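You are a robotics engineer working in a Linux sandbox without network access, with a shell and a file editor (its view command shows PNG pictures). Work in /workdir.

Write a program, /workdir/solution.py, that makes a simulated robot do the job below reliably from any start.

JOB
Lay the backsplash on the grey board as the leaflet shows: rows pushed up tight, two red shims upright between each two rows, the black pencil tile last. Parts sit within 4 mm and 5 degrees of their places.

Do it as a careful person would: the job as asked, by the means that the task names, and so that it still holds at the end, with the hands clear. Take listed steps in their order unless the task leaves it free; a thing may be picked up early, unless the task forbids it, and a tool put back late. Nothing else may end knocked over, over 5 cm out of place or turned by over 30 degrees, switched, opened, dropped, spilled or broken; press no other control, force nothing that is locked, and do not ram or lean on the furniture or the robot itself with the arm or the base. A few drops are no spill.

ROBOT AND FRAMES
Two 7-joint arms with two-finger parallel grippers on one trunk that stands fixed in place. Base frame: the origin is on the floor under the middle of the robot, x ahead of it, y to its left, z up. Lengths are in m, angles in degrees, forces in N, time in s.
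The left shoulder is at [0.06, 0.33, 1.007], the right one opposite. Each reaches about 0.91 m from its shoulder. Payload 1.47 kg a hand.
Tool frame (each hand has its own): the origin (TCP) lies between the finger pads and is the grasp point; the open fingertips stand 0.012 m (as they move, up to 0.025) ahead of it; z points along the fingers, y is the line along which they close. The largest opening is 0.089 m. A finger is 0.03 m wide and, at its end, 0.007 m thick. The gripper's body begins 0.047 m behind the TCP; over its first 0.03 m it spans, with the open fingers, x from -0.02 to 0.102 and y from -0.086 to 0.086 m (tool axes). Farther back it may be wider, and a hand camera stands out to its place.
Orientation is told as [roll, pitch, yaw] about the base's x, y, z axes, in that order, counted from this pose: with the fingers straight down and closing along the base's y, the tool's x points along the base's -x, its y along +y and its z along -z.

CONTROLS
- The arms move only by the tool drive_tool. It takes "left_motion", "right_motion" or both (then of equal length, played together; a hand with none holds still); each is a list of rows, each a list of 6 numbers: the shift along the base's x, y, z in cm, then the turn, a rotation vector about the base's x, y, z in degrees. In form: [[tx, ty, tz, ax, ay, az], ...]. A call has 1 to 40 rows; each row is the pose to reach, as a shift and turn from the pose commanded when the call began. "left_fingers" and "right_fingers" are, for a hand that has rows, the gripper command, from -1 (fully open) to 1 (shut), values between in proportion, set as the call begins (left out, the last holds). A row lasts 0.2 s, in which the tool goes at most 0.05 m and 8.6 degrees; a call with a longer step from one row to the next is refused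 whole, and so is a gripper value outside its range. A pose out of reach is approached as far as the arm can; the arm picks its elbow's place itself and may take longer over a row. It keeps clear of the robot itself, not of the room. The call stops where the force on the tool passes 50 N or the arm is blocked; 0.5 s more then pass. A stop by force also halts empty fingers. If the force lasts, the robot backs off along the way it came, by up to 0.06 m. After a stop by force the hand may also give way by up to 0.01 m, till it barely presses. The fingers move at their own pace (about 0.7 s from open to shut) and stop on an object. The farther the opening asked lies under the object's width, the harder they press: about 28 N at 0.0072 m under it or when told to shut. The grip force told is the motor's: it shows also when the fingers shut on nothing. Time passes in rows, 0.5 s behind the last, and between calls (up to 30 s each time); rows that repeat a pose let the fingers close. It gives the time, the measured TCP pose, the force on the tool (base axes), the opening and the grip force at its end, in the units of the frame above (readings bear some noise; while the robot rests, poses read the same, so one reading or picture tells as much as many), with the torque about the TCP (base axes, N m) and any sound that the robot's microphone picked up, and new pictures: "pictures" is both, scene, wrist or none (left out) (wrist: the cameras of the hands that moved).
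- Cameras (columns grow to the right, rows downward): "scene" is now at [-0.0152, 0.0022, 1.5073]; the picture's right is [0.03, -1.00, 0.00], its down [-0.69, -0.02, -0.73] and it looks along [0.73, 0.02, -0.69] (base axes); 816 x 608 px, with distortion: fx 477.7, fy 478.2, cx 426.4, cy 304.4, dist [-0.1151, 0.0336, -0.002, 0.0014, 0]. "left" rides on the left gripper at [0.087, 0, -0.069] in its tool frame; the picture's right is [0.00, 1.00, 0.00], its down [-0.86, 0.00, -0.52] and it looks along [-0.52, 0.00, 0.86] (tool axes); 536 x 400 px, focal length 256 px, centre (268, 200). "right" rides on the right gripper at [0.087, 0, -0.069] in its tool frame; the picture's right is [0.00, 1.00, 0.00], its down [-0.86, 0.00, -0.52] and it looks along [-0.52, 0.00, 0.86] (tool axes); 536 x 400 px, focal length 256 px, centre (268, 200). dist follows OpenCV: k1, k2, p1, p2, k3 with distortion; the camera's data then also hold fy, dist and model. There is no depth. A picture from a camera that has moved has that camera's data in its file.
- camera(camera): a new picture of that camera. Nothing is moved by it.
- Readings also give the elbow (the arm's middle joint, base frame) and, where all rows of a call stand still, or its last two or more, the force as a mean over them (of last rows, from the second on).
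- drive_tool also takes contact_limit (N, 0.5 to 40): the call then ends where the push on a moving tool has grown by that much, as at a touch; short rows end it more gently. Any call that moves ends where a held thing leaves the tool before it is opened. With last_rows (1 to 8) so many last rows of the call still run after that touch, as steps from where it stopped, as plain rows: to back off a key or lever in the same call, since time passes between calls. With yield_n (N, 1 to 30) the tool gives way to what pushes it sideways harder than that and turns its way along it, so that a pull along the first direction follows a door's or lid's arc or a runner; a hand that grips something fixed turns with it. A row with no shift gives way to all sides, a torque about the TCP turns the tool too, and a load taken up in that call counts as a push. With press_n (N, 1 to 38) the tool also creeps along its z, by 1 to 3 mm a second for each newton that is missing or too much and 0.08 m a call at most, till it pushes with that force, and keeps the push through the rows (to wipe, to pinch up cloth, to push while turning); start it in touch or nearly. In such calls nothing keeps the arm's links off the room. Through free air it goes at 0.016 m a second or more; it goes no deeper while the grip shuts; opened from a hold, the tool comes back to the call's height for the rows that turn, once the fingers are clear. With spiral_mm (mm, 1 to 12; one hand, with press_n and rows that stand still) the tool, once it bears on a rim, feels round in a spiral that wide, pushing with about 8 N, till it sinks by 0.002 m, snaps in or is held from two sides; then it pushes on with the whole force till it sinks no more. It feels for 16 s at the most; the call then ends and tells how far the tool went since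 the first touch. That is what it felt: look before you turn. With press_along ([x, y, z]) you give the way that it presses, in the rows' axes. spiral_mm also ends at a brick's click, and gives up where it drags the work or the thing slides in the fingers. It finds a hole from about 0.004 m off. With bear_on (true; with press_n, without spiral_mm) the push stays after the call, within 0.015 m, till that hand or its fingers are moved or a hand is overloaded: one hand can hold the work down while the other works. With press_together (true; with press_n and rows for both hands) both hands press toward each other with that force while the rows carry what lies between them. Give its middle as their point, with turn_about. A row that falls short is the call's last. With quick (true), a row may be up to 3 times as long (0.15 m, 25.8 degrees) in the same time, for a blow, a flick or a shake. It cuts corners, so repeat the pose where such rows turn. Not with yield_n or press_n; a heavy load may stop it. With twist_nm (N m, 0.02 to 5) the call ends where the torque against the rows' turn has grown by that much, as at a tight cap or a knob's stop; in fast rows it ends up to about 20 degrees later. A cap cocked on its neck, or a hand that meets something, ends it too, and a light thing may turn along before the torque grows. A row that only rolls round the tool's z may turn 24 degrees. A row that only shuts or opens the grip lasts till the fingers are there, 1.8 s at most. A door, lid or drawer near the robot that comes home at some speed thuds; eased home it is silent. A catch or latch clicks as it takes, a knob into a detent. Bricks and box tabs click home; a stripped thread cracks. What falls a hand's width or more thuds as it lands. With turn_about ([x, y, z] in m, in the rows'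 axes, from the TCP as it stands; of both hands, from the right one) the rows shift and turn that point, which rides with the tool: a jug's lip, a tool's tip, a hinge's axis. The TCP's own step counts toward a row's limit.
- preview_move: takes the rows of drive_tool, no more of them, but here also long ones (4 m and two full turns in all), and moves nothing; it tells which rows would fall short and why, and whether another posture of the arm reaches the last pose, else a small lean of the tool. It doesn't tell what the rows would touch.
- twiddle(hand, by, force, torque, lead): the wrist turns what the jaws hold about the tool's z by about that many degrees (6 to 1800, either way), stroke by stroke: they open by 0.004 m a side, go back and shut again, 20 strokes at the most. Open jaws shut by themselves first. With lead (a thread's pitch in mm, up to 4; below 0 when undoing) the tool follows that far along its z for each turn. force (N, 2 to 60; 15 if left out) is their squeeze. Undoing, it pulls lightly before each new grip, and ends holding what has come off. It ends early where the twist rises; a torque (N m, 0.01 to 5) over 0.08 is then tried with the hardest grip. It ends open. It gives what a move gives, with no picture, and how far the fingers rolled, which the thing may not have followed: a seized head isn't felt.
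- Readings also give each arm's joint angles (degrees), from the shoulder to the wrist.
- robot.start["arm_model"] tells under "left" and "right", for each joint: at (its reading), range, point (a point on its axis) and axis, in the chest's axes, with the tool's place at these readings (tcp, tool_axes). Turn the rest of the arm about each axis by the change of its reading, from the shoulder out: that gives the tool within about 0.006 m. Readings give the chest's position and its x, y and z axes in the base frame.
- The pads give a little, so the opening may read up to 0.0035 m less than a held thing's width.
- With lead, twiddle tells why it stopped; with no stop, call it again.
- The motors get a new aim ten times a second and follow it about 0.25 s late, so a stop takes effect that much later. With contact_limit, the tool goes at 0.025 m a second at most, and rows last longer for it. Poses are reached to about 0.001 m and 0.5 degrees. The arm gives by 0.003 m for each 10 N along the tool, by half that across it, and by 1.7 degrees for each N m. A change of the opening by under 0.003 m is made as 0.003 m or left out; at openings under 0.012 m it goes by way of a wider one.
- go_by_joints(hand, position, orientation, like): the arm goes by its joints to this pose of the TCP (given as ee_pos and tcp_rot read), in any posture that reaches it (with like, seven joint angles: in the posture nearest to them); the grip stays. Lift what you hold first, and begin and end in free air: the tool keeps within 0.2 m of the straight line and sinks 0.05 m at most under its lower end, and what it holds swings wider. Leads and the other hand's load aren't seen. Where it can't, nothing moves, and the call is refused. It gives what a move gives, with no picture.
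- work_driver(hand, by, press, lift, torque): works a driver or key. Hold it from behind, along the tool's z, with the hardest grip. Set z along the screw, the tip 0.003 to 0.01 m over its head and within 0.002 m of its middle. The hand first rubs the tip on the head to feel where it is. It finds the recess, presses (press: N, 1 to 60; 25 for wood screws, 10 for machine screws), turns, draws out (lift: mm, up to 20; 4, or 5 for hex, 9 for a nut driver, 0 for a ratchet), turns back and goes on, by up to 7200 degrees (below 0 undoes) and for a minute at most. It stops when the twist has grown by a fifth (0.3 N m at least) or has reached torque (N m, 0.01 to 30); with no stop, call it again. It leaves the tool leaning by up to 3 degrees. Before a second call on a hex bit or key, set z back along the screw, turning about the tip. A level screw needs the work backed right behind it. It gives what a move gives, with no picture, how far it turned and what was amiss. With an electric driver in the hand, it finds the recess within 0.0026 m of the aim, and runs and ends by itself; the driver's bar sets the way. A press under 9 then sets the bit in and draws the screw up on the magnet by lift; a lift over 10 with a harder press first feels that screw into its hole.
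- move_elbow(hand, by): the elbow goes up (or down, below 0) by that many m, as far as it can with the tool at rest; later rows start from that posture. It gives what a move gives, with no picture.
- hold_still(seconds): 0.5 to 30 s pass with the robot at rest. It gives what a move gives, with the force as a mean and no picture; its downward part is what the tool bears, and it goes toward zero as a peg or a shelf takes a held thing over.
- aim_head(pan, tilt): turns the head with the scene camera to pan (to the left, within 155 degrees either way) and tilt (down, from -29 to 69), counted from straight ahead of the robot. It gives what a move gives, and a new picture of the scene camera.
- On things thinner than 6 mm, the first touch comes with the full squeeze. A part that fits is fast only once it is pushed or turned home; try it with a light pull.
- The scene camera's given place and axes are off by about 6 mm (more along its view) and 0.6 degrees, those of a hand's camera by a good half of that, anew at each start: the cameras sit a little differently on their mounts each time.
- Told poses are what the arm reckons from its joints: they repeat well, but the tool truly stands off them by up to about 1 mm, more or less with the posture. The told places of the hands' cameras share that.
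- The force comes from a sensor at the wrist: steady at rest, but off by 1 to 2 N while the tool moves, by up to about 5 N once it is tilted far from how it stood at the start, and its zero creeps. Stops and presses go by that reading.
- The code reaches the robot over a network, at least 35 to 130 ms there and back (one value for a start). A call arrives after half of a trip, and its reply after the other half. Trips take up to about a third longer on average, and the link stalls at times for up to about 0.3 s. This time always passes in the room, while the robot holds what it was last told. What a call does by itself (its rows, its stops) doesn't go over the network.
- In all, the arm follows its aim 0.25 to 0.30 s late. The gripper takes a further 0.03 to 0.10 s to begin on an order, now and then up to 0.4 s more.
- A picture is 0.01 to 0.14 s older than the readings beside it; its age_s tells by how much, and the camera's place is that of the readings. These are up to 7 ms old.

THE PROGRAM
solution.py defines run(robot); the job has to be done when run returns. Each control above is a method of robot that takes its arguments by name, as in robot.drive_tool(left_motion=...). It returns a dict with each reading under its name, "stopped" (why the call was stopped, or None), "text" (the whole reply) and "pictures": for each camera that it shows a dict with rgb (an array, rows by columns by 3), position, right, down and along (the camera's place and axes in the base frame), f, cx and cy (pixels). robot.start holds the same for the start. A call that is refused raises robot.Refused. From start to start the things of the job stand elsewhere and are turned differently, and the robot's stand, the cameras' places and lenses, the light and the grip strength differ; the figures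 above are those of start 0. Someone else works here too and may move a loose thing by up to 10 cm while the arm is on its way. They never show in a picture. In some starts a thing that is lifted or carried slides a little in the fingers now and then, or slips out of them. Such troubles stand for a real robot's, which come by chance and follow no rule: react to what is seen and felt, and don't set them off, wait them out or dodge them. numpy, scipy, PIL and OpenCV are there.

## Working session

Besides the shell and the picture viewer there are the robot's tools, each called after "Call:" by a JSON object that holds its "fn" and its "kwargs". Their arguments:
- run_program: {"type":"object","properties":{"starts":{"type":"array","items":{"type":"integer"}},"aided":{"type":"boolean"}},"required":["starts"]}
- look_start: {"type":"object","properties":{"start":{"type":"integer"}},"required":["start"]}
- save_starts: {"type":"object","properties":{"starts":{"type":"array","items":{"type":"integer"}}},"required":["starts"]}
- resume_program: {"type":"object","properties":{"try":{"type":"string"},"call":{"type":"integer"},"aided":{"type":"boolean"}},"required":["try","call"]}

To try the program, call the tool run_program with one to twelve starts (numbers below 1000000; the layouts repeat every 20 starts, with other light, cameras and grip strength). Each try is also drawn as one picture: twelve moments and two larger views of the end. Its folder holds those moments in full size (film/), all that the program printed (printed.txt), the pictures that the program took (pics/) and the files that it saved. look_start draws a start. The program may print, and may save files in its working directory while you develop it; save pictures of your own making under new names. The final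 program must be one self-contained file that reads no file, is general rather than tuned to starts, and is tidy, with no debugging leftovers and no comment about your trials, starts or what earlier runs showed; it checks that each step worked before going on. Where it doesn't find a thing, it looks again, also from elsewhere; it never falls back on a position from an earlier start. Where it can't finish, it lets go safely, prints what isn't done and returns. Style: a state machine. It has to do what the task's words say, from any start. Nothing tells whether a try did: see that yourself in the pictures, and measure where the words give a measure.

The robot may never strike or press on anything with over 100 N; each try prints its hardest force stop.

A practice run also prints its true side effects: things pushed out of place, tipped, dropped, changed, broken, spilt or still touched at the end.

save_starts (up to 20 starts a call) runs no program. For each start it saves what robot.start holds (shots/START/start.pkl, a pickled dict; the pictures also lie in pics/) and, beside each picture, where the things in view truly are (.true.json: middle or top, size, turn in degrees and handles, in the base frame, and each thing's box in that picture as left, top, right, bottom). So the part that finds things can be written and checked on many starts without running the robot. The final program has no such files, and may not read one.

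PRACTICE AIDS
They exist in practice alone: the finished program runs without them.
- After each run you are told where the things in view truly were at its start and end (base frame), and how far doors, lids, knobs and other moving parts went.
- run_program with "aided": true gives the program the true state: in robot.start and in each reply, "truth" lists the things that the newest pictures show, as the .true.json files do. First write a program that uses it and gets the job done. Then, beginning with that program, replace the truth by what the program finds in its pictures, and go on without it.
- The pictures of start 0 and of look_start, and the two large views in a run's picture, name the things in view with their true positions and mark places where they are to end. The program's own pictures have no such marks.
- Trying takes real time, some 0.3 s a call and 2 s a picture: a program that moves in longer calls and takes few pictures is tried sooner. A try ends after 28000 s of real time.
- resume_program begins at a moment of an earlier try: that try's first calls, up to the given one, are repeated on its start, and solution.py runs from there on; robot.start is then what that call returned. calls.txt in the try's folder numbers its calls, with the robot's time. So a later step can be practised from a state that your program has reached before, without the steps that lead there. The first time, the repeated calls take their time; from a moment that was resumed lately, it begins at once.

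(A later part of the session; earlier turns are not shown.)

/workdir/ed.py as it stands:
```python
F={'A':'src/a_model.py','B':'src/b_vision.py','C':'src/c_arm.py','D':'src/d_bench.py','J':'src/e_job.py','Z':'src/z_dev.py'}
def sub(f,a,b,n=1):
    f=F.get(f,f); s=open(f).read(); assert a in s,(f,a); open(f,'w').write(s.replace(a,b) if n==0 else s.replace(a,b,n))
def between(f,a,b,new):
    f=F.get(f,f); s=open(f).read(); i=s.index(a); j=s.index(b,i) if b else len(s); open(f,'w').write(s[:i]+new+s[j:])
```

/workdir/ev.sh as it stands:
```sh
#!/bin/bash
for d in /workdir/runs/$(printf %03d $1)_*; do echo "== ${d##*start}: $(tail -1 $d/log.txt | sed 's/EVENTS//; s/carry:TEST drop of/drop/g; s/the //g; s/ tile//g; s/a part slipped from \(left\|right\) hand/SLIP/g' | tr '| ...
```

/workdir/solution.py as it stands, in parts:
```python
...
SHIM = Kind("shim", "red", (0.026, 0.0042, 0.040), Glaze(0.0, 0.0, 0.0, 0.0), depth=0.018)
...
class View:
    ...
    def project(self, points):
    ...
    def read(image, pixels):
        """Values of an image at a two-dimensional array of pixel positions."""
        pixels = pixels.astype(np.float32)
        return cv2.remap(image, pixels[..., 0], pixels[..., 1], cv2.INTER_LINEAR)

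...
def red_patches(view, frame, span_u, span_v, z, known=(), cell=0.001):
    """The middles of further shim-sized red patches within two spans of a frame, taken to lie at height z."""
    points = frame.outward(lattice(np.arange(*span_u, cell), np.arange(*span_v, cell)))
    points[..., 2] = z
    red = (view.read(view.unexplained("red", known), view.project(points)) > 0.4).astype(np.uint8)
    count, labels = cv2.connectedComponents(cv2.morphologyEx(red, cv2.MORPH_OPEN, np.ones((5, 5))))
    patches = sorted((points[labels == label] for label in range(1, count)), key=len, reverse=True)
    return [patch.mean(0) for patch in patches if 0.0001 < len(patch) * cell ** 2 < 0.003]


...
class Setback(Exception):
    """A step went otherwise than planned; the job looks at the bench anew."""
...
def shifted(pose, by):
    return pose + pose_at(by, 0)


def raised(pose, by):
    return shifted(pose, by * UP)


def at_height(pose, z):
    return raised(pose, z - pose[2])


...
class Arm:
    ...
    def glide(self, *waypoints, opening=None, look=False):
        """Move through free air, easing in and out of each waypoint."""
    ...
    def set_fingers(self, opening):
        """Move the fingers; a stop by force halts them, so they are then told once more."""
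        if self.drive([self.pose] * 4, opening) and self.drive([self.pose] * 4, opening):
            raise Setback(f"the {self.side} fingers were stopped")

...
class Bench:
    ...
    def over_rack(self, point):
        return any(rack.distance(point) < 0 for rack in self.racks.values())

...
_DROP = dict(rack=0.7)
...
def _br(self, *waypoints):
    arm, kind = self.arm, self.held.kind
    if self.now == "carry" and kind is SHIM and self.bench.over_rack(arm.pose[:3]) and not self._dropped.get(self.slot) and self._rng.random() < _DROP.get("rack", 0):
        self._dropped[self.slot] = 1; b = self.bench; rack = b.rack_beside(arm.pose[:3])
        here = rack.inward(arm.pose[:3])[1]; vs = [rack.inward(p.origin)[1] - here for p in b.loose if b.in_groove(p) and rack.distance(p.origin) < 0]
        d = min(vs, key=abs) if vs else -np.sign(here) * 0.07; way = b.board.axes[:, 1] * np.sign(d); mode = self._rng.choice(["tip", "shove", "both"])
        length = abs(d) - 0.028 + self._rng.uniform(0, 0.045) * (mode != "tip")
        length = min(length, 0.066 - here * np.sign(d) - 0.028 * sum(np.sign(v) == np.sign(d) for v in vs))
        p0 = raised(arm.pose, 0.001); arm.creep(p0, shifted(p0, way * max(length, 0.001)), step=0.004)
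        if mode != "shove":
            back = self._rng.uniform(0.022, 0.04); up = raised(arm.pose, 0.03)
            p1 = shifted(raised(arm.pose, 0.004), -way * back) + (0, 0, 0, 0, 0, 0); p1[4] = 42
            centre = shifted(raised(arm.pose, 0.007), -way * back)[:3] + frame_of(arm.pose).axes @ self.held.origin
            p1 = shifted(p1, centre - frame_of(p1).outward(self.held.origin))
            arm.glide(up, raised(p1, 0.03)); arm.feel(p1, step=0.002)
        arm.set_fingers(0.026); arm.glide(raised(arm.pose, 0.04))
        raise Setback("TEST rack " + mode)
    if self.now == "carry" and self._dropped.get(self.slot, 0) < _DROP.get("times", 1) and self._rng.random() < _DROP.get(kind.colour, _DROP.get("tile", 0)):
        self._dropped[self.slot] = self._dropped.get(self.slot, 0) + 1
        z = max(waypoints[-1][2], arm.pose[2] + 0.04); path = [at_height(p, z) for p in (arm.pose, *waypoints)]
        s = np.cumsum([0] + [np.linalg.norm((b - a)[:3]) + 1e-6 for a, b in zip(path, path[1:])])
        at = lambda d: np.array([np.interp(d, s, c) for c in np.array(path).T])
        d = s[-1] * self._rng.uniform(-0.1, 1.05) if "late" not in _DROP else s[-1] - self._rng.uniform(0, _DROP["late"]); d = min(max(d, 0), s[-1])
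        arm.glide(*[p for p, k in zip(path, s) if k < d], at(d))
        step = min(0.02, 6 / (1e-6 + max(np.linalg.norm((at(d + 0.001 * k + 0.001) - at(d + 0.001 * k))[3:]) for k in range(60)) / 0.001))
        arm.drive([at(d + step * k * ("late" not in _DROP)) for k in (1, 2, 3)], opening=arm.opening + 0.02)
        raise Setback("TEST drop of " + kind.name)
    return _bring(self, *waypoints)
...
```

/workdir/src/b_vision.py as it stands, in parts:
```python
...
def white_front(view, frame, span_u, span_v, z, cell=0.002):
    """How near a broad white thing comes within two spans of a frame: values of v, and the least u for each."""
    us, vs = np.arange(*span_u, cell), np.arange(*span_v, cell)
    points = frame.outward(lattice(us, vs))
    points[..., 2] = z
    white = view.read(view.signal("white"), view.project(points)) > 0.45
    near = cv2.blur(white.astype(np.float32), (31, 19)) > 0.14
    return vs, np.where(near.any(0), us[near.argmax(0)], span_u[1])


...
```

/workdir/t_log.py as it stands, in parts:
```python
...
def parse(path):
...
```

View /workdir/v/a.png

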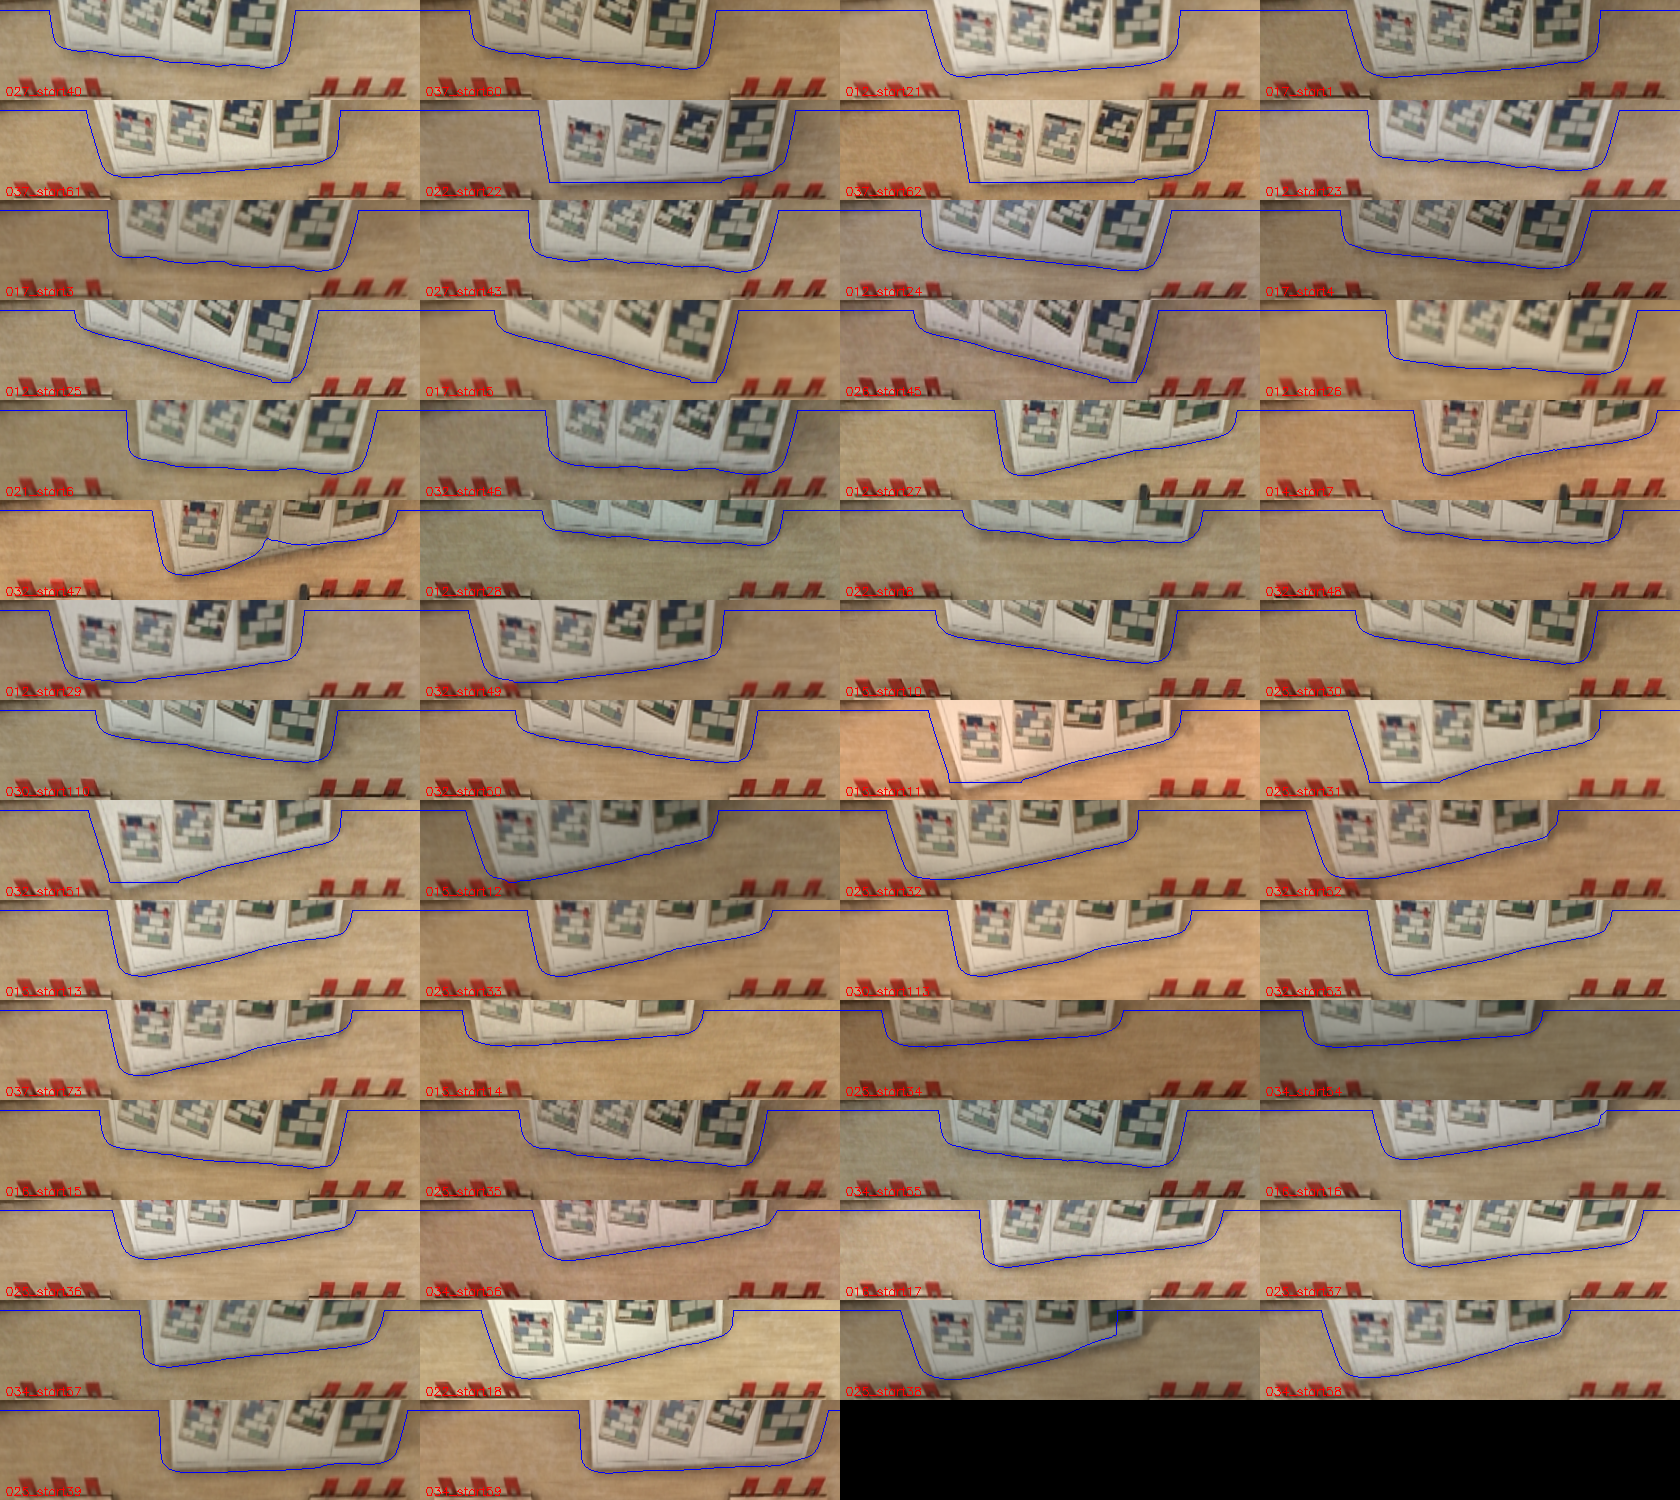

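```bash
cd /workdir && cat > e41.py <<'EOF'
from ed import *
sub('B','view.project(points)) > 0.45\n    near','view.project(points)) > 0.4\n    near')
sub('Z','''    if self.now == "carry" and self._dropped.get(self.slot, 0) < _DROP.get("times", 1)''','''    if self.now == "carry" and kind is SHIM and self.bench.over_rack(arm.pose[:3]) and not self._dropped.get(self.slot) and self._rng.random() < _DROP.get("beside", 0):
        self._dropped[self.slot] = 1; b = self.bench; up = raised(arm.pose, 0.045)
        p1 = shifted(raised(arm.pose, self._rng.uniform(0.025, 0.05)), b.board.axes[:, 0] * self._rng.choice([-1, 1, 1]) * self._rng.uniform(0.004, 0.02))
        p1[4] = self._rng.choice([0, 25, 42]); arm.glide(up, at_height(p1, up[2]), p1)
        arm.set_fingers(0.026); arm.glide(raised(arm.pose, 0.02))
        raise Setback("TEST beside")
    if self.now == "carry" and self._dropped.get(self.slot, 0) < _DROP.get("times", 1)''')
EOF
PYTHONPATH=. python3 e41.py && ./build.sh "beside=0.6,rack=0.3" && python3 -c "import ast;ast.parse(open('solution.py').read())"; cat build.sh
```

```text
1961 solution.py
#!/bin/bash
# build.sh final | build.sh [drop rates, e.g. "tile=0.4,red=0.5,black=1"]
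cd /workdir
if [ "$1" = final ]; then cat src/[a-y]_*.py > solution.py; else cat src/[a-z]_*.py | sed "s/dict(DROPS)/dict($1)/" > solution.py; fi
python3 -m py_compile solution.py && wc -l solution.py
```

Call:
{"fn": "run_program", "kwargs": {"starts": [61,62,69,71,78,66], "aided": true}}

```text
start 61: the program ran to its end; ended at 1655 s after 655 calls; force stops 0; side effects: none; picture: runs/038_start61/film.png
truly, at the start (base frame, m): white tile middle [0.34, 0.329, 0.745], turned -8.0 degrees; green tile middle [0.321, -0.181, 0.745], turned 0.0 degrees; blue half tile middle [0.417, -0.204, 0.745], turned -88.0 degrees; green half tile middle [0.46, 0.49, 0.745], turned -2.0 degrees; white tile middle [0.483, 0.413, 0.745], turned -2.0 degrees; white tile middle [0.36, 0.538, 0.745], turned 19.0 degrees; tile shim middle [0.615, 0.462, 0.764], turned -90.0 degrees; tile shim middle [0.615, -0.118, 0.764], turned -90.0 degrees; blue tile middle [0.516, -0.289, 0.745], turned 11.0 degrees; white tile middle [0.323, 0.41, 0.745], turned 6.0 degrees; green half tile middle [0.512, -0.203, 0.745], turned 159.0 degrees; tile shim middle [0.615, 0.4, 0.764], turned -90.0 degrees; tile shim middle [0.615, -0.18, 0.764], turned -90.0 degrees; white half tile middle [0.546, 0.509, 0.745], turned 4.0 degrees; blue tile middle [0.332, -0.292, 0.745], turned 11.0 degrees; white tile middle [0.496, 0.321, 0.745], turned 14.0 degrees
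truly, at the end (base frame, m): white tile middle [0.345, 0.193, 0.756], turned -90.0 degrees; green tile middle [0.345, 0.082, 0.756], turned 90.0 degrees; blue half tile middle [0.345, 0.0, 0.756], turned 0.0 degrees; green half tile middle [0.399, 0.22, 0.756], turned -90.0 degrees; white tile middle [0.4, 0.138, 0.756], turned -89.0 degrees; white tile middle [0.508, 0.028, 0.756], turned -90.0 degrees; tile shim middle [0.481, 0.22, 0.771], turned -90.0 degrees; tile shim middle [0.372, 0.001, 0.771], turned 90.0 degrees; blue tile middle [0.453, 0.193, 0.756], turned 90.0 degrees; white tile middle [0.456, 0.083, 0.756], turned -90.0 degrees; green half tile middle [0.453, 0.001, 0.756], turned -90.0 degrees; tile shim middle [0.426, 0.22, 0.771], turned -90.0 degrees; tile shim middle [0.481, 0.0, 0.771], turned -90.0 degrees; white half tile middle [0.508, 0.22, 0.756], turned -90.0 degrees; blue tile middle [0.507, 0.138, 0.756], turned 90.0 degrees; white tile middle [0.399, 0.028, 0.756], turned -90.0 degrees
The backsplash is laid.
calls 655 t 1654.5 setbacks 4

start 62: the program ran to its end; ended at 1536 s after 622 calls; force stops 0; side effects: none; picture: runs/038_start62/film.png
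truly, at the start (base frame, m): white tile middle [0.361, 0.232, 0.745], turned 10.0 degrees; green tile middle [0.35, -0.29, 0.745], turned -2.0 degrees; blue half tile middle [0.47, -0.304, 0.745], turned -7.0 degrees; green half tile middle [0.468, 0.391, 0.745], turned -16.0 degrees; white tile middle [0.509, 0.312, 0.745], turned 4.0 degrees; white tile middle [0.349, 0.418, 0.745], turned 14.0 degrees; tile shim middle [0.615, 0.362, 0.764], turned -90.0 degrees; tile shim middle [0.615, -0.218, 0.764], turned -90.0 degrees; blue tile middle [0.514, -0.406, 0.745], turned -14.0 degrees; white tile middle [0.37, 0.313, 0.745], turned -8.0 degrees; green half tile middle [0.55, -0.31, 0.745], turned 12.0 degrees; tile shim middle [0.615, 0.3, 0.764], turned -90.0 degrees; tile shim middle [0.615, -0.28, 0.764], turned -90.0 degrees; white half tile middle [0.555, 0.384, 0.745], turned -8.0 degrees; blue tile middle [0.379, -0.408, 0.745], turned -32.0 degrees; white tile middle [0.533, 0.198, 0.745], turned 0.0 degrees
truly, at the end (base frame, m): white tile middle [0.345, 0.091, 0.756], turned -90.0 degrees; green tile middle [0.345, -0.017, 0.756], turned 90.0 degrees; blue half tile middle [0.345, -0.099, 0.756], turned 90.0 degrees; green half tile middle [0.399, 0.12, 0.756], turned -90.0 degrees; white tile middle [0.4, 0.037, 0.756], turned -90.0 degrees; white tile middle [0.454, -0.017, 0.756], turned -90.0 degrees; tile shim middle [0.426, 0.12, 0.771], turned -90.0 degrees; tile shim middle [0.372, -0.1, 0.771], turned -90.0 degrees; blue tile middle [0.453, 0.093, 0.756], turned 90.0 degrees; white tile middle [0.399, -0.072, 0.756], turned -90.0 degrees; green half tile middle [0.453, -0.101, 0.756], turned 90.0 degrees; tile shim middle [0.481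, 0.12, 0.771], turned 90.0 degrees; tile shim middle [0.426, -0.099, 0.771], turned -90.0 degrees; white half tile middle [0.508, 0.12, 0.756], turned -90.0 degrees; blue tile middle [0.507, 0.038, 0.756], turned 90.0 degrees; white tile middle [0.508, -0.073, 0.756], turned -90.0 degrees
The backsplash is laid.
calls 622 t 1535.5 setbacks 5

start 69: the program ran to its end; ended at 1486 s after 579 calls; force stops 0; side effects: none; picture: runs/038_start69/film.png
truly, at the start (base frame, m): white tile middle [0.359, 0.226, 0.745], turned -11.0 degrees; green tile middle [0.359, -0.273, 0.745], turned 6.0 degrees; blue half tile middle [0.463, -0.268, 0.745], turned 15.0 degrees; green half tile middle [0.461, 0.433, 0.745], turned -17.0 degrees; white tile middle [0.527, 0.321, 0.745], turned 0.0 degrees; white tile middle [0.355, 0.4, 0.745], turned 17.0 degrees; tile shim middle [0.615, 0.362, 0.764], turned -90.0 degrees; tile shim middle [0.615, -0.218, 0.764], turned -90.0 degrees; blue tile middle [0.518, -0.397, 0.745], turned 8.0 degrees; white tile middle [0.341, 0.316, 0.745], turned 0.0 degrees; green half tile middle [0.548, -0.281, 0.745], turned 2.0 degrees; tile shim middle [0.615, 0.3, 0.764], turned -90.0 degrees; tile shim middle [0.615, -0.28, 0.764], turned -90.0 degrees; white half tile middle [0.545, 0.418, 0.745], turned 7.0 degrees; blue tile middle [0.357, -0.368, 0.745], turned -20.0 degrees; white tile middle [0.505, 0.23, 0.745], turned -7.0 degrees
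truly, at the end (base frame, m): white tile middle [0.345, 0.092, 0.756], turned -90.0 degrees; green tile middle [0.345, -0.017, 0.756], turned 90.0 degrees; blue half tile middle [0.345, -0.1, 0.756], turned 90.0 degrees; green half tile middle [0.399, 0.118, 0.756], turned -90.0 degrees; white tile middle [0.454, -0.018, 0.756], turned -89.0 degrees; white tile middle [0.508, -0.073, 0.756], turned -90.0 degrees; tile shim middle [0.481, 0.12, 0.771], turned -90.0 degrees; tile shim middle [0.426, -0.101, 0.771], turned 90.0 degrees; blue tile middle [0.453, 0.093, 0.756], turned 90.0 degrees; white tile middle [0.398, 0.038, 0.756], turned -90.0 degrees; green half tile middle [0.453, -0.1, 0.756], turned 90.0 degrees; tile shim middle [0.426, 0.119, 0.771], turned -90.0 degrees; tile shim middle [0.372, -0.1, 0.771], turned -90.0 degrees; white half tile middle [0.508, 0.12, 0.756], turned -90.0 degrees; blue tile middle [0.507, 0.039, 0.756], turned 90.0 degrees; white tile middle [0.399, -0.073, 0.756], turned -90.0 degrees
The backsplash is laid.
calls 579 t 1485.6 setbacks 6

start 71: the program ran to its end; ended at 2014 s after 814 calls; force stops 0; side effects: none; picture: runs/038_start71/film.png
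truly, at the start (base frame, m): white tile middle [0.444, 0.315, 0.745], turned 4.0 degrees; green tile middle [0.443, -0.149, 0.745], turned -24.0 degrees; blue half tile middle [0.562, -0.214, 0.745], turned 3.0 degrees; green half tile middle [0.556, 0.507, 0.745], turned -8.0 degrees; white tile middle [0.589, 0.399, 0.745], turned 1.0 degrees; white tile middle [0.455, 0.531, 0.745], turned -7.0 degrees; tile shim middle [0.715, 0.462, 0.764], turned -90.0 degrees; tile shim middle [0.715, -0.118, 0.764], turned -90.0 degrees; blue tile middle [0.591, -0.299, 0.745], turned 0.0 degrees; white tile middle [0.457, 0.419, 0.745], turned 19.0 degrees; green half tile middle [0.574, -0.138, 0.745], turned 30.0 degrees; tile shim middle [0.715, 0.4, 0.764], turned -90.0 degrees; tile shim middle [0.715, -0.18, 0.764], turned -90.0 degrees; white half tile middle [0.646, 0.494, 0.745], turned 20.0 degrees; blue tile middle [0.437, -0.295, 0.745], turned 13.0 degrees; white tile middle [0.607, 0.315, 0.745], turned 20.0 degrees
truly, at the end (base frame, m): white tile middle [0.445, 0.192, 0.756], turned -90.0 degrees; green tile middle [0.445, 0.083, 0.756], turned 90.0 degrees; blue half tile middle [0.445, 0.001, 0.756], turned 90.0 degrees; green half tile middle [0.499, 0.22, 0.756], turned -90.0 degrees; white tile middle [0.499, 0.028, 0.756], turned -90.0 degrees; white tile middle [0.608, 0.028, 0.756], turned -90.0 degrees; tile shim middle [0.526, 0.22, 0.771], turned -90.0 degrees; tile shim middle [0.526, 0.0, 0.771], turned 90.0 degrees; blue tile middle [0.553, 0.193, 0.756], turned 90.0 degrees; white tile middle [0.555, 0.083, 0.756], turned -90.0 degrees; green half tile middle [0.553, 0.0, 0.756], turned 90.0 degrees; tile shim middle [0.581, 0.22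, 0.771], turned 90.0 degrees; tile shim middle [0.472, 0.001, 0.771], turned -90.0 degrees; white half tile middle [0.608, 0.22, 0.756], turned -90.0 degrees; blue tile middle [0.607, 0.138, 0.756], turned 90.0 degrees; white tile middle [0.501, 0.137, 0.756], turned -89.0 degrees
The backsplash is laid.
calls 814 t 2013.7 setbacks 9

start 78: the program ran to its end; ended at 1658 s after 708 calls; force stops 0; side effects: none; picture: runs/038_start78/film.png
truly, at the start (base frame, m): white tile middle [0.328, 0.273, 0.745], turned -12.0 degrees; green tile middle [0.356, -0.233, 0.745], turned -20.0 degrees; blue half tile middle [0.461, -0.22, 0.745], turned 2.0 degrees; green half tile middle [0.462, 0.438, 0.745], turned -5.0 degrees; white tile middle [0.499, 0.358, 0.745], turned 15.0 degrees; white tile middle [0.36, 0.457, 0.745], turned 4.0 degrees; tile shim middle [0.615, 0.412, 0.764], turned -90.0 degrees; tile shim middle [0.615, -0.168, 0.764], turned -90.0 degrees; blue tile middle [0.478, -0.355, 0.745], turned 13.0 degrees; white tile middle [0.328, 0.355, 0.745], turned 4.0 degrees; green half tile middle [0.549, -0.221, 0.745], turned 3.0 degrees; tile shim middle [0.615, 0.35, 0.764], turned -90.0 degrees; tile shim middle [0.615, -0.23, 0.764], turned -90.0 degrees; white half tile middle [0.555, 0.48, 0.745], turned 21.0 degrees; blue tile middle [0.342, -0.357, 0.745], turned 19.0 degrees; white tile middle [0.497, 0.246, 0.745], turned 8.0 degrees
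truly, at the end (base frame, m): white tile middle [0.345, 0.142, 0.756], turned -90.0 degrees; green tile middle [0.345, 0.033, 0.756], turned 90.0 degrees; blue half tile middle [0.345, -0.05, 0.756], turned 90.0 degrees; green half tile middle [0.399, 0.17, 0.756], turned -90.0 degrees; white tile middle [0.399, 0.086, 0.756], turned -90.0 degrees; white tile middle [0.461, 0.031, 0.756], turned -90.0 degrees; tile shim middle [0.615, 0.412, 0.764], turned -90.0 degrees; tile shim middle [0.372, -0.05, 0.771], turned -90.0 degrees; blue tile middle [0.456, 0.142, 0.756], turned 91.0 degrees; white tile middle [0.399, -0.023, 0.756], turned -90.0 degrees; green half tile middle [0.453, -0.05, 0.756], turned 90.0 degrees; tile shim middle [0.669, 0.34, 0.742], turned -34.0 degrees; tile shim middle [0.615, -0.168, 0.764], turned 90.0 degrees; white half tile middle [0.555, 0.48, 0.745], turned 21.0 degrees; blue tile middle [0.342, -0.357, 0.745], turned 19.0 degrees; white tile middle [0.497, 0.246, 0.745], turned 8.0 degrees
Not done: the shim of row 3 at +110 mm is missing; the white half tile of row 4 at +110 mm is missing; the blue tile of row 4 at +28 mm is missing; the white tile of row 4 at -82 mm is missing; the shim of row 4 at +110 mm is missing; the shim of row 4 at -110 mm is missing; the pencil tile of row 5 at +0 mm is missing; the blue tile of row 3 at +82 mm is off its place; the white tile of row 3 at -28 mm is off its place; the shim of row 3 at -110 mm is off its place.
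calls 708 t 1658.3 setbacks 31

start 66: the program ran to its end; ended at 1482 s after 584 calls; force stops 0; side effects: none; picture: runs/038_start66/film.png
truly, at the start (base frame, m): white tile middle [0.498, 0.183, 0.745], turned 0.0 degrees; green tile middle [0.517, -0.338, 0.745], turned 2.0 degrees; blue half tile middle [0.616, -0.332, 0.745], turned -83.0 degrees; green half tile middle [0.582, 0.387, 0.745], turned -17.0 degrees; white tile middle [0.667, 0.264, 0.745], turned 4.0 degrees; white tile middle [0.478, 0.379, 0.745], turned -166.0 degrees; tile shim middle [0.765, 0.312, 0.764], turned -90.0 degrees; tile shim middle [0.765, -0.268, 0.764], turned -90.0 degrees; blue tile middle [0.668, -0.436, 0.745], turned 0.0 degrees; white tile middle [0.521, 0.261, 0.745], turned -9.0 degrees; green half tile middle [0.693, -0.337, 0.745], turned -148.0 degrees; tile shim middle [0.765, 0.25, 0.764], turned -90.0 degrees; tile shim middle [0.765, -0.33, 0.764], turned -90.0 degrees; white half tile middle [0.695, 0.366, 0.745], turned 6.0 degrees; blue tile middle [0.539, -0.476, 0.745], turned -25.0 degrees; white tile middle [0.679, 0.166, 0.745], turned -2.0 degrees
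truly, at the end (base frame, m): white tile middle [0.495, 0.042, 0.756], turned -90.0 degrees; green tile middle [0.495, -0.068, 0.756], turned 90.0 degrees; blue half tile middle [0.495, -0.15, 0.756], turned 0.0 degrees; green half tile middle [0.549, 0.07, 0.756], turned -90.0 degrees; white tile middle [0.611, -0.068, 0.756], turned -90.0 degrees; white tile middle [0.478, 0.379, 0.745], turned -166.0 degrees; tile shim middle [0.522, 0.069, 0.771], turned -90.0 degrees; tile shim middle [0.522, -0.151, 0.771], turned -90.0 degrees; blue tile middle [0.605, 0.042, 0.756], turned 90.0 degrees; white tile middle [0.549, -0.013, 0.756], turned -90.0 degrees; green half tile middle [0.606, -0.15, 0.756], turned -90.0 degrees; tile shim middle [0.771, 0.262, 0.764], turned 2.0 degrees; tile shim middle [0.765, -0.329, 0.764], turned 90.0 degrees; white half tile middle [0.695, 0.366, 0.745], turned 6.0 degrees; blue tile middle [0.539, -0.476, 0.745], turned -25.0 degrees; white tile middle [0.549, -0.123, 0.756], turned -90.0 degrees
Not done: the shim of row 3 at +110 mm is missing; the shim of row 3 at -110 mm is missing; the white half tile of row 4 at +110 mm is missing; the blue tile of row 4 at +28 mm is missing; the white tile of row 4 at -82 mm is missing; the shim of row 4 at +110 mm is missing; the shim of row 4 at -110 mm is missing; the pencil tile of row 5 at +0 mm is missing; the blue tile of row 3 at +82 mm is off its place; the white tile of row 3 at -28 mm is off its place; the green half tile of row 3 at -110 mm is off its place.
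calls 584 t 1481.7 setbacks 31
```

```bash
cd /workdir && ./ev.sh 38; for s in 61 62 69 71 78 66; do echo "=== $s"; grep -h "examined\|  RACK\|SETBACK" runs/038_start$s/log.txt | sed 's/  */ /g' | cut -c1-175 | uniq | head -24; done
```

```text
== 61:  106:SHIFT|154:carry:TEST beside|173:PARK|188:PARK|207:STAND_UP|292:carry:TEST beside|310:PARK|327:STAND_UP|361:carry:TEST rack both|390:PARK|(morePARK )| 428:STAND_UP|450:CENTRE|484:SHIFT|533:carry:TEST beside|590:STAND_UP|626:CENTRE|
== 62:  92:SHIFT|121:SHIFT|158:carry:TEST beside|176:PARK|191:STAND_UP|227:carry:SLIP|244:PARK|275:SHIFT|295:SHIFT|316:carry:TEST rack both|343:PARK|358:PARK|397:STAND_UP|451:FREE|515:carry:TEST beside|530:park:SLIP|(morePARK )| 566:STAND_UP|
== 66:  52:SHIFT|101:SHIFT|131:SHIFT|150:carry:TEST rack shove|161:carry:SLIP|198:carry:TEST beside|216:PARK|231:STAND_UP|305:SHIFT|326:carry:TEST rack both|336:choose:shim is out of reach|345:choose:shim is out of reach|354:choose:shim is out of reach|364:choose:shim is out of reach|(morechoose:shim is out of reach )| 578:choose:shim is out of reach|
== 69:  129:carry:TEST rack both|156:PARK|171:PARK|186:STAND_UP|203:carry:TEST beside|219:park:SLIP|238:PARK|252:STAND_UP|340:carry:TEST beside|360:PARK|374:STAND_UP|405:carry:TEST beside|473:SHIFT|505:carry:TEST rack shove|
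== 71:  107:SHIFT|124:SHIFT|144:carry:TEST rack both|163:PARK|202:STAND_UP|233:carry:TEST beside|288:SHIFT|319:SHIFT|339:carry:TEST rack both|366:PARK|381:PARK|400:STAND_UP|417:carry:TEST beside|436:PARK|477:stand_up:shim does not go into rack|(morePARK )| 521:STAND_UP|544:CENTRE|564:carry:SLIP|589:carry:SLIP|(moreSHIFT )| 648:carry:TEST rack shove|679:carry:TEST beside|716:STAND_UP|758:CENTRE|765:CENTRE|772:CENTRE|788:FREE|
== 78:  51:SHIFT|99:SHIFT|160:carry:TEST beside|178:PARK|194:PARK|216:STAND_UP|308:carry:TEST rack both|335:PARK|351:PARK|365:STAND_UP|382:carry:TEST beside|391:choose:shim is out of reach|402:free:a place is out of reach|412:choose:shim is out of reach|422:choose:shim is out of reach|432:choose:shim is out of reach|443:FREE|446:grip:fingers missed shim|458:free:a place is out of reach|469:FREE|472:grip:fingers missed shim|484:free:a place is out of reach|495:FREE|498:grip:fingers missed shim|510:free:a place is out of reach|521:FREE|524:grip:fingers missed shim|(moreFREE )| (moregrip:fingers missed shim )| 561:grip:SLIP|(morechoose:shim is out of reach )| 702:choose:shim is out of reach|
=== 61
 SETBACK TEST beside
 RACK -353 m0.99 ; -291 m0.94 | TRUE [ 261. -196. 2.] t90 ; [ 294. -290. 13.] t0
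 examined [ 265. -196. 0.] -> ('shim uvh [ 260.9 -195.6 2. ] rpy [ 0. 0. -157.] m0.91', (0.0042, 0.04, 0.026)) | TRUE tile shim [ 260.8 -196.4 1.8] y145 t90.0
 examined [ 111. -280. 0.] -> ('shim uvh [ 116.1 -280.1 -8.9] rpy [ 0. 0. 89.9] m0.89', (0.04, 0.026, 0.0042)) | TRUE tile shim [ 115.7 -280.2 -9.2] y0 t90.0
 examined [ 312. -229. 0.] -> ('shim uvh [ 293.8 -226.4 13. ] rpy [ 0.4 -0. 90.1] m0.86', (0.026, 0.0042, 0.04)) | TRUE tile shim [ 293.7 -226.5 12.8] y91 t0.0
 SETBACK TEST beside
 RACK 352 m0.96 | TRUE [295. 352. 13.] t0 ; [245. 265. -9.] t90
 examined [240. 261. 0.] -> ('shim uvh [245.8 265.2 -8.9] rpy [ 0. 0. -173.8] m0.93', (0.04, 0.026, 0.0042)) | TRUE tile shim [244.5 264.6 -9.2] y-84 t90.0
 examined [312. 237. 0.] -> ('shim uvh [295.7 228.3 13. ] rpy [ 0.2 0. 89.5] m0.97', (0.026, 0.0042, 0.04)) | TRUE tile shim [294.5 227.5 12.8] y-90 t0.0
 SETBACK TEST rack both
 RACK -356 m0.97 ; edge -313 m0.95 | TRUE [ 294. -312. 6.] t90
 examined [ 126. -279. 0.] -> ('shim uvh [ 131.3 -279.3 -8.9] rpy [ 0. 0. 90.3] m0.89', (0.04, 0.026, 0.0042)) | TRUE tile shim [ 130.7 -279.2 -9.2] y0 t90.0
 examined [ 313. -229. 0.] -> ('shim uvh [ 294.1 -226.5 13. ] rpy [-0.2 -0. 90. ] m0.99', (0.026, 0.0042, 0.04)) | TRUE tile shim [ 293.7 -226.5 12.8] y90 t0.0
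 SETBACK TEST beside
 RACK | TRUE 
 examined [ 292. -136. 0.] -> ('shim uvh [ 294.5 -141.4 -8.9] rpy [ 0. 0. -0.4] m0.91', (0.026, 0.04, 0.0042)) | TRUE tile shim [ 293.9 -141.5 -9.2] y-1 t90.0
 examined [ 131. -276. 0.] -> ('shim uvh [ 136.4 -279.4 -8.9] rpy [ 0. 0. -89.9] m0.88', (0.04, 0.026, 0.0042)) | TRUE tile shim [ 135.7 -279.2 -9.2] y0 t90.0
 examined [ 313. -230. 0.] -> ('shim uvh [ 294.5 -227.5 13. ] rpy [ 0.6 0. 90. ] m0.94', (0.026, 0.0042, 0.04)) | TRUE tile shim [ 293.7 -227.5 12.8] y-90 t1.0
=== 62
 SETBACK TEST beside
 RACK 352 m0.96 ; 290 m0.90 | TRUE [295. 352. 13.] t0 ; [295. 290. 13.] t0
 examined [346. 225. -0.] -> ('shim uvh [356.5 227.4 -8.9] rpy [ 0. 0. -9.3] m0.92', (0.04, 0.026, 0.0042)) | TRUE 
 examined [313. 235. 0.] -> ('shim uvh [295.1 228.3 13. ] rpy [ 0.1 0. 89.9] m0.97', (0.026, 0.0042, 0.04)) | TRUE 
 SETBACK a part slipped from the right hand
 examined [ 168. -124. 2.] -> ('blue tile uvh [ 160.2 -123.3 12.2] rpy [-6. 5. 41.4] m1.00', (0.105, 0.05, 0.01)) | TRUE blue tile [ 161. -123.9 11.9] y42 t7.0
 SETBACK TEST rack both
 RACK 354 m0.96 ; edge 308 m0.90 | TRUE [295. 353. 13.] t0 ; [295. 308. 6.] t90
 examined [111. 219. -0.] -> ('shim uvh [115.9 220. -8.9] rpy [ 0. 0. -90.] m0.91', (0.04, 0.026, 0.0042)) | TRUE tile shim [116. 220. -9.1] y180 t90.0
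 examined [312. 234. 0.] -> ('shim uvh [293. 227.7 13. ] rpy [-1.7 0. 90.2] m0.98', (0.026, 0.0042, 0.04)) | TRUE tile shim [294. 227.1 12.9] y90 t4.0
 SETBACK TEST beside
 RACK | TRUE 
 examined [ 331. -350. -0.] -> ('shim uvh [ 339.9 -354.7 -8.9] rpy [ 0. 0. -14.9] m0.92', (0.04, 0.026, 0.0042)) | TRUE 
 SETBACK a part slipped from the right hand
 RACK | TRUE 
 examined [ 334. -390. -0.] -> ('shim uvh [ 343.7 -394.9 -8.9] rpy [ 0. 0. -16.5] m0.92', (0.04, 0.026, 0.0042)) | TRUE 
 examined [ 313. -235. 0.] -> ('shim uvh [ 293.7 -228.1 13. ] rpy [ 1. -0. 90.1] m0.99', (0.026, 0.0042, 0.04)) | TRUE 
=== 69
 SETBACK TEST rack both
 RACK -352 m0.98 ; -303 m0.92 ; edge -261 m0.91 | TRUE [ 295. -262. 6.] t90 ; [ 295. -303. 13.] t0
 examined [ 125. -293. 0.] -> ('shim uvh [ 130.8 -294.7 -8.9] rpy [ 0. 0. 90.4] m0.92', (0.04, 0.026, 0.0042)) | TRUE tile shim [ 131. -295. -8.9] y0 t90.0
 examined [ 313. -233. 0.] -> ('shim uvh [ 294.7 -227.2 13. ] rpy [ 1.2 0. 89.9] m0.99', (0.026, 0.0042, 0.04)) | TRUE tile shim [ 295. -227.2 13.1] y90 t1.0
 SETBACK TEST beside
 RACK 352 m0.96 ; 290 m0.91 | TRUE [296. 352. 13.] t0 ; [296. 290. 13.] t0
 examined [333. 231. 0.] -> ('shim uvh [329.1 229.3 3.7] rpy [ -1.3 -39.9 5.9] m0.89', (0.04, 0.026, 0.0042)) | TRUE 
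 SETBACK a part slipped from the left hand
 RACK 352 m0.97 ; 290 m0.95 | TRUE [296. 352. 13.] t0 ; [296. 290. 13.] t0
 examined [108. 276. 0.] -> ('shim uvh [113.6 281.1 -8.9] rpy [ 0. 0. 87.3] m0.92', (0.04, 0.026, 0.0042)) | TRUE 
 examined [313. 234. 0.] -> ('shim uvh [295.3 227.2 13. ] rpy [ 1.7 0. 89.7] m0.94', (0.026, 0.0042, 0.04)) | TRUE 
 SETBACK TEST beside
 RACK -352 m0.96 | TRUE 
 examined [ 369. -224. 0.] -> ('shim uvh [ 376.3 -224.7 -8.9] rpy [ 0. 0. 100.3] m0.92', (0.04, 0.026, 0.0042)) | TRUE tile shim [ 376. -224.2 -8.9] y10 t90.0
 examined [ 314. -234. 0.] -> ('shim uvh [ 294.6 -227.8 13. ] rpy [ 0.2 0. 89.8] m0.94', (0.026, 0.0042, 0.04)) | TRUE tile shim [ 295. -228.2 13.1] y90 t0.0
 SETBACK TEST beside
 RACK 352 m0.96 | TRUE [296. 352. 13.] t0 ; [292. 290. 23.] t0
 examined [314. 300. 0.] -> ('shim uvh [292. 290. 22.1] rpy [-1.9 -0.5 90.3] m0.94', (0.026, 0.0042, 0.04)) | TRUE tile shim [291.5 289.8 23.1] y-89 t0.0
 SETBACK TEST rack shove
 RACK 284 m0.96 | TRUE [297. 284. 13.] t4
=== 71
 SETBACK TEST rack both
 RACK 352 m0.97 ; 304 m0.85 | TRUE [295. 350. 13.] t0 ; [295. 302. 13.] t0
 examined [310. 252. -0.] -> ('shim uvh [305.4 247.8 5.1] rpy [ 0. 0. -89.2] m0.90', (0.04, 0.026, 0.0042)) | TRUE 
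 examined [315. 236. -0.] -> ('shim uvh [295.5 227.4 13. ] rpy [ 0.2 0. 89.5] m0.94', (0.026, 0.0042, 0.04)) | TRUE 
 SETBACK TEST beside
 RACK -353 m0.95 ; -291 m0.94 | TRUE [ 303. -231. 23.] t1 ; [ 294. -292. 13.] t0
 examined [ 333. -234. -0.] -> ('shim uvh [ 304.1 -230. 23.3] rpy [-1.7 0.5 90.7] m0.84', (0.026, 0.0042, 0.04)) | TRUE tile shim [ 302.8 -230.6 23. ] y-89 t1.0
 SETBACK TEST rack both
 RACK 356 m0.97 ; edge 308 m0.85 | TRUE [295. 354. 13.] t0 ; [295. 307. 6.] t90
 examined [123. 218. -0.] -> ('shim uvh [131.1 221.7 -8.9] rpy [ 0. 0. -89.7] m0.92', (0.04, 0.026, 0.0042)) | TRUE tile shim [129.9 219.8 -9. ] y-180 t90.0
 examined [315. 237. -0.] -> ('shim uvh [296.1 227.7 13. ] rpy [ 0.4 0. 89.8] m0.95', (0.026, 0.0042, 0.04)) | TRUE tile shim [294.9 226.4 13. ] y90 t0.0
 SETBACK TEST beside
 RACK -353 m0.96 | TRUE [ 344. -244. -9.] t90
 examined [ 337. -242. -0.] -> ('shim uvh [ 345.4 -243.1 -8.9] rpy [ 0. 0. 77.2] m0.92', (0.04, 0.026, 0.0042)) | TRUE tile shim [ 343.8 -243.7 -9. ] y-13 t90.0
 SETBACK the shim does not go into the rack
 RACK -353 m0.97 | TRUE 
 examined [ 221. -226. -0.] -> ('shim uvh [ 225.8 -227. -8.9] rpy [ 0. 0. 175.] m0.93', (0.04, 0.026, 0.0042)) | TRUE tile shim [ 223.8 -227.4 -9. ] y85 t90.0
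 examined [ 315. -231. -0.] -> ('shim uvh [ 293.4 -228.4 13. ] rpy [-1.8 -0. 89.2] m0.99', (0.026, 0.0042, 0.04)) | TRUE tile shim [ 292.8 -228.6 13. ] y90 t4.0
 SETBACK a part slipped from the left hand
 examined [220. 378. 2.] -> ('white half tile uvh [229.8 385. -6. ] rpy [ 0. 0. 23.1] m1.00', (0.05, 0.05, 0.01)) | TRUE white half tile [229.3 383.6 -6. ] y23 t0.0
 SETBACK a part slipped from the left hand
 examined [114. 414. 2.] -> ('white tile uvh [123. 421.8 -6. ] rpy [ 0. 0. -50.] m1.00', (0.105, 0.05, 0.01)) | TRUE white tile [122.4 420.8 -6. ] y-50 t0.0
 SETBACK TEST rack shove
 RACK 280 m0.95 | TRUE [296. 277. 13.] t3
=== 78
 SETBACK TEST beside
 RACK 353 m0.98 ; 291 m0.96 | TRUE [297. 351. 13.] t0 ; [296. 289. 13.] t0
 examined [263. 241. -0.] -> ('shim uvh [264.5 240.6 -1.9] rpy [ 10. 20.8 -155.6] m0.92', (0.026, 0.04, 0.0042)) | TRUE 
 examined [129. 263. -0.] -> ('shim uvh [134.8 265.2 -8.9] rpy [ 0. 0. -90.2] m0.85', (0.04, 0.026, 0.0042)) | TRUE 
 examined [314. 235. -0.] -> ('shim uvh [297. 228.6 13. ] rpy [ 1.3 -0. 90.2] m0.89', (0.026, 0.0042, 0.04)) | TRUE 
 SETBACK TEST rack both
 RACK edge -316 m0.98 ; -363 m0.97 | TRUE [ 294. -316. 6.] t90
 examined [ 126. -293. -0.] -> ('shim uvh [ 130.6 -294. -8.9] rpy [ 0. 0. 90.2] m0.92', (0.04, 0.026, 0.0042)) | TRUE tile shim [ 130.3 -294. -9. ] y0 t90.0
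 examined [ 312. -232. -0.] -> ('shim uvh [ 293.7 -227.9 13. ] rpy [ 1.1 0. 89.7] m0.91', (0.026, 0.0042, 0.04)) | TRUE tile shim [ 294.6 -228.6 13. ] y90 t0.0
 SETBACK TEST beside
 RACK 352 m0.95 | TRUE [297. 351. 13.] t0 ; [326. 215. -9.] t90
 examined [324. 211. -0.] -> ('shim uvh [326. 216. -8.9] rpy [ 0. 0. 92.8] m0.68', (0.04, 0.026, 0.0042)) | TRUE tile shim [326.2 215.2 -9. ] y2 t90.0
 SETBACK the shim is out of reach
 RACK 353 m0.98 | TRUE [297. 351. 13.] t0 ; [326. 215. -9.] t90
 examined [324. 211. -0.] -> ('shim uvh [325.9 215.9 -8.9] rpy [0. 0. 3.] m0.71', (0.026, 0.04, 0.0042)) | TRUE tile shim [326.2 215.2 -9. ] y2 t90.0
 SETBACK a place is out of reach
 RACK 352 m0.73 | TRUE [297. 351. 13.] t0 ; [326. 215. -9.] t90
 examined [324. 211. -0.] -> ('shim uvh [326.1 216.1 -8.9] rpy [ 0. 0. 92.9] m0.69', (0.04, 0.026, 0.0042)) | TRUE tile shim [326.2 215.2 -9. ] y2 t90.0
 SETBACK the shim is out of reach
 RACK 352 m0.98 | TRUE [297. 351. 13.] t0 ; [326. 215. -9.] t90
 examined [324. 211. -0.] -> ('shim uvh [326.2 216. -8.9] rpy [ 0. 0. 93.1] m0.66', (0.04, 0.026, 0.0042)) | TRUE tile shim [326.2 215.2 -9. ] y2 t90.0
 SETBACK the shim is out of reach
 RACK 352 m0.99 | TRUE [297. 351. 13.] t0 ; [326. 215. -9.] t90
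 examined [324. 211. -0.] -> ('shim uvh [325.9 216. -8.9] rpy [ 0. 0. 93.2] m0.67', (0.04, 0.026, 0.0042)) | TRUE tile shim [326.2 215.2 -9. ] y2 t90.0
=== 66
 SETBACK TEST rack shove
 RACK 228 m0.88 ; 260 m0.69 ; 286 m0.68 | TRUE [297. 286. 13.] t0 ; [297. 259. 13.] t0
 SETBACK a part slipped from the left hand
 RACK 228 m0.89 ; 259 m0.73 | TRUE [291. 291. 19.] t20 ; [297. 259. 13.] t0
 examined [313. 300. 0.] -> ('shim uvh [289.5 290.9 19.6] rpy [-19. 0.6 89.1] m0.87', (0.026, 0.0042, 0.04)) | TRUE tile shim [290.9 290.9 19.3] y-90 t20.0; tile shim [296.8 2
 SETBACK TEST beside
 RACK -351 m0.97 ; -227 m0.92 | TRUE [ 296. -228. 13.] t0 ; [ 257. -287. -2.] t70
 examined [ 256. -287. -0.] -> ('shim uvh [ 256.8 -286.3 -2.2] rpy [-5.2 21.8 22. ] m0.93', (0.04, 0.026, 0.0042)) | TRUE green half tile [ 223.5 -297. -5.7] y-148 t0.0; tile 
 examined [ 317. -297. -0.] -> ('shim uvh [ 293.6 -287.8 13. ] rpy [ 2.3 0. 89.6] m0.93', (0.026, 0.0042, 0.04)) | TRUE tile shim [ 295.5 -289.1 13.3] y90 t0.0
 SETBACK TEST rack both
 RACK 222 m0.96 | TRUE [303. 302. 13.] t91
 examined [316. 310. -0.] -> ('shim uvh [301.7 301.6 13. ] rpy [ 0.9 -30.2 -179.8] m0.93', (0.0042, 0.04, 0.026)) | TRUE tile shim [302.9 301.8 13.3] y2 t91.0
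 SETBACK the shim is out of reach
 RACK 222 m0.95 | TRUE [303. 302. 13.] t91
 examined [316. 309. -0.] -> ('shim uvh [301.8 301.4 13.2] rpy [ 0.4 -30. -179.6] m0.91', (0.0042, 0.04, 0.026)) | TRUE tile shim [302.9 301.8 13.3] y2 t91.0
 SETBACK the shim is out of reach
 RACK 222 m0.96 | TRUE [303. 302. 13.] t91
 examined [316. 310. -0.] -> ('shim uvh [301.8 301.6 13. ] rpy [-1. 30.4 0.4] m0.90', (0.0042, 0.04, 0.026)) | TRUE tile shim [302.9 301.8 13.3] y2 t91.0
 SETBACK the shim is out of reach
 RACK 222 m0.97 | TRUE [303. 302. 13.] t91
 examined [316. 310. -0.] -> ('shim uvh [301.9 301.6 13.7] rpy [-1.5 30.2 -0.6] m0.88', (0.0042, 0.04, 0.026)) | TRUE tile shim [302.9 301.8 13.3] y2 t91.0
 SETBACK the shim is out of reach
 RACK 222 m0.96 | TRUE [303. 302. 13.] t91
 examined [316. 310. -0.] -> ('shim uvh [301.7 301.6 13.1] rpy [-1.8 30.1 -0.2] m0.91', (0.0042, 0.04, 0.026)) | TRUE tile shim [302.9 301.8 13.3] y2 t91.0
```

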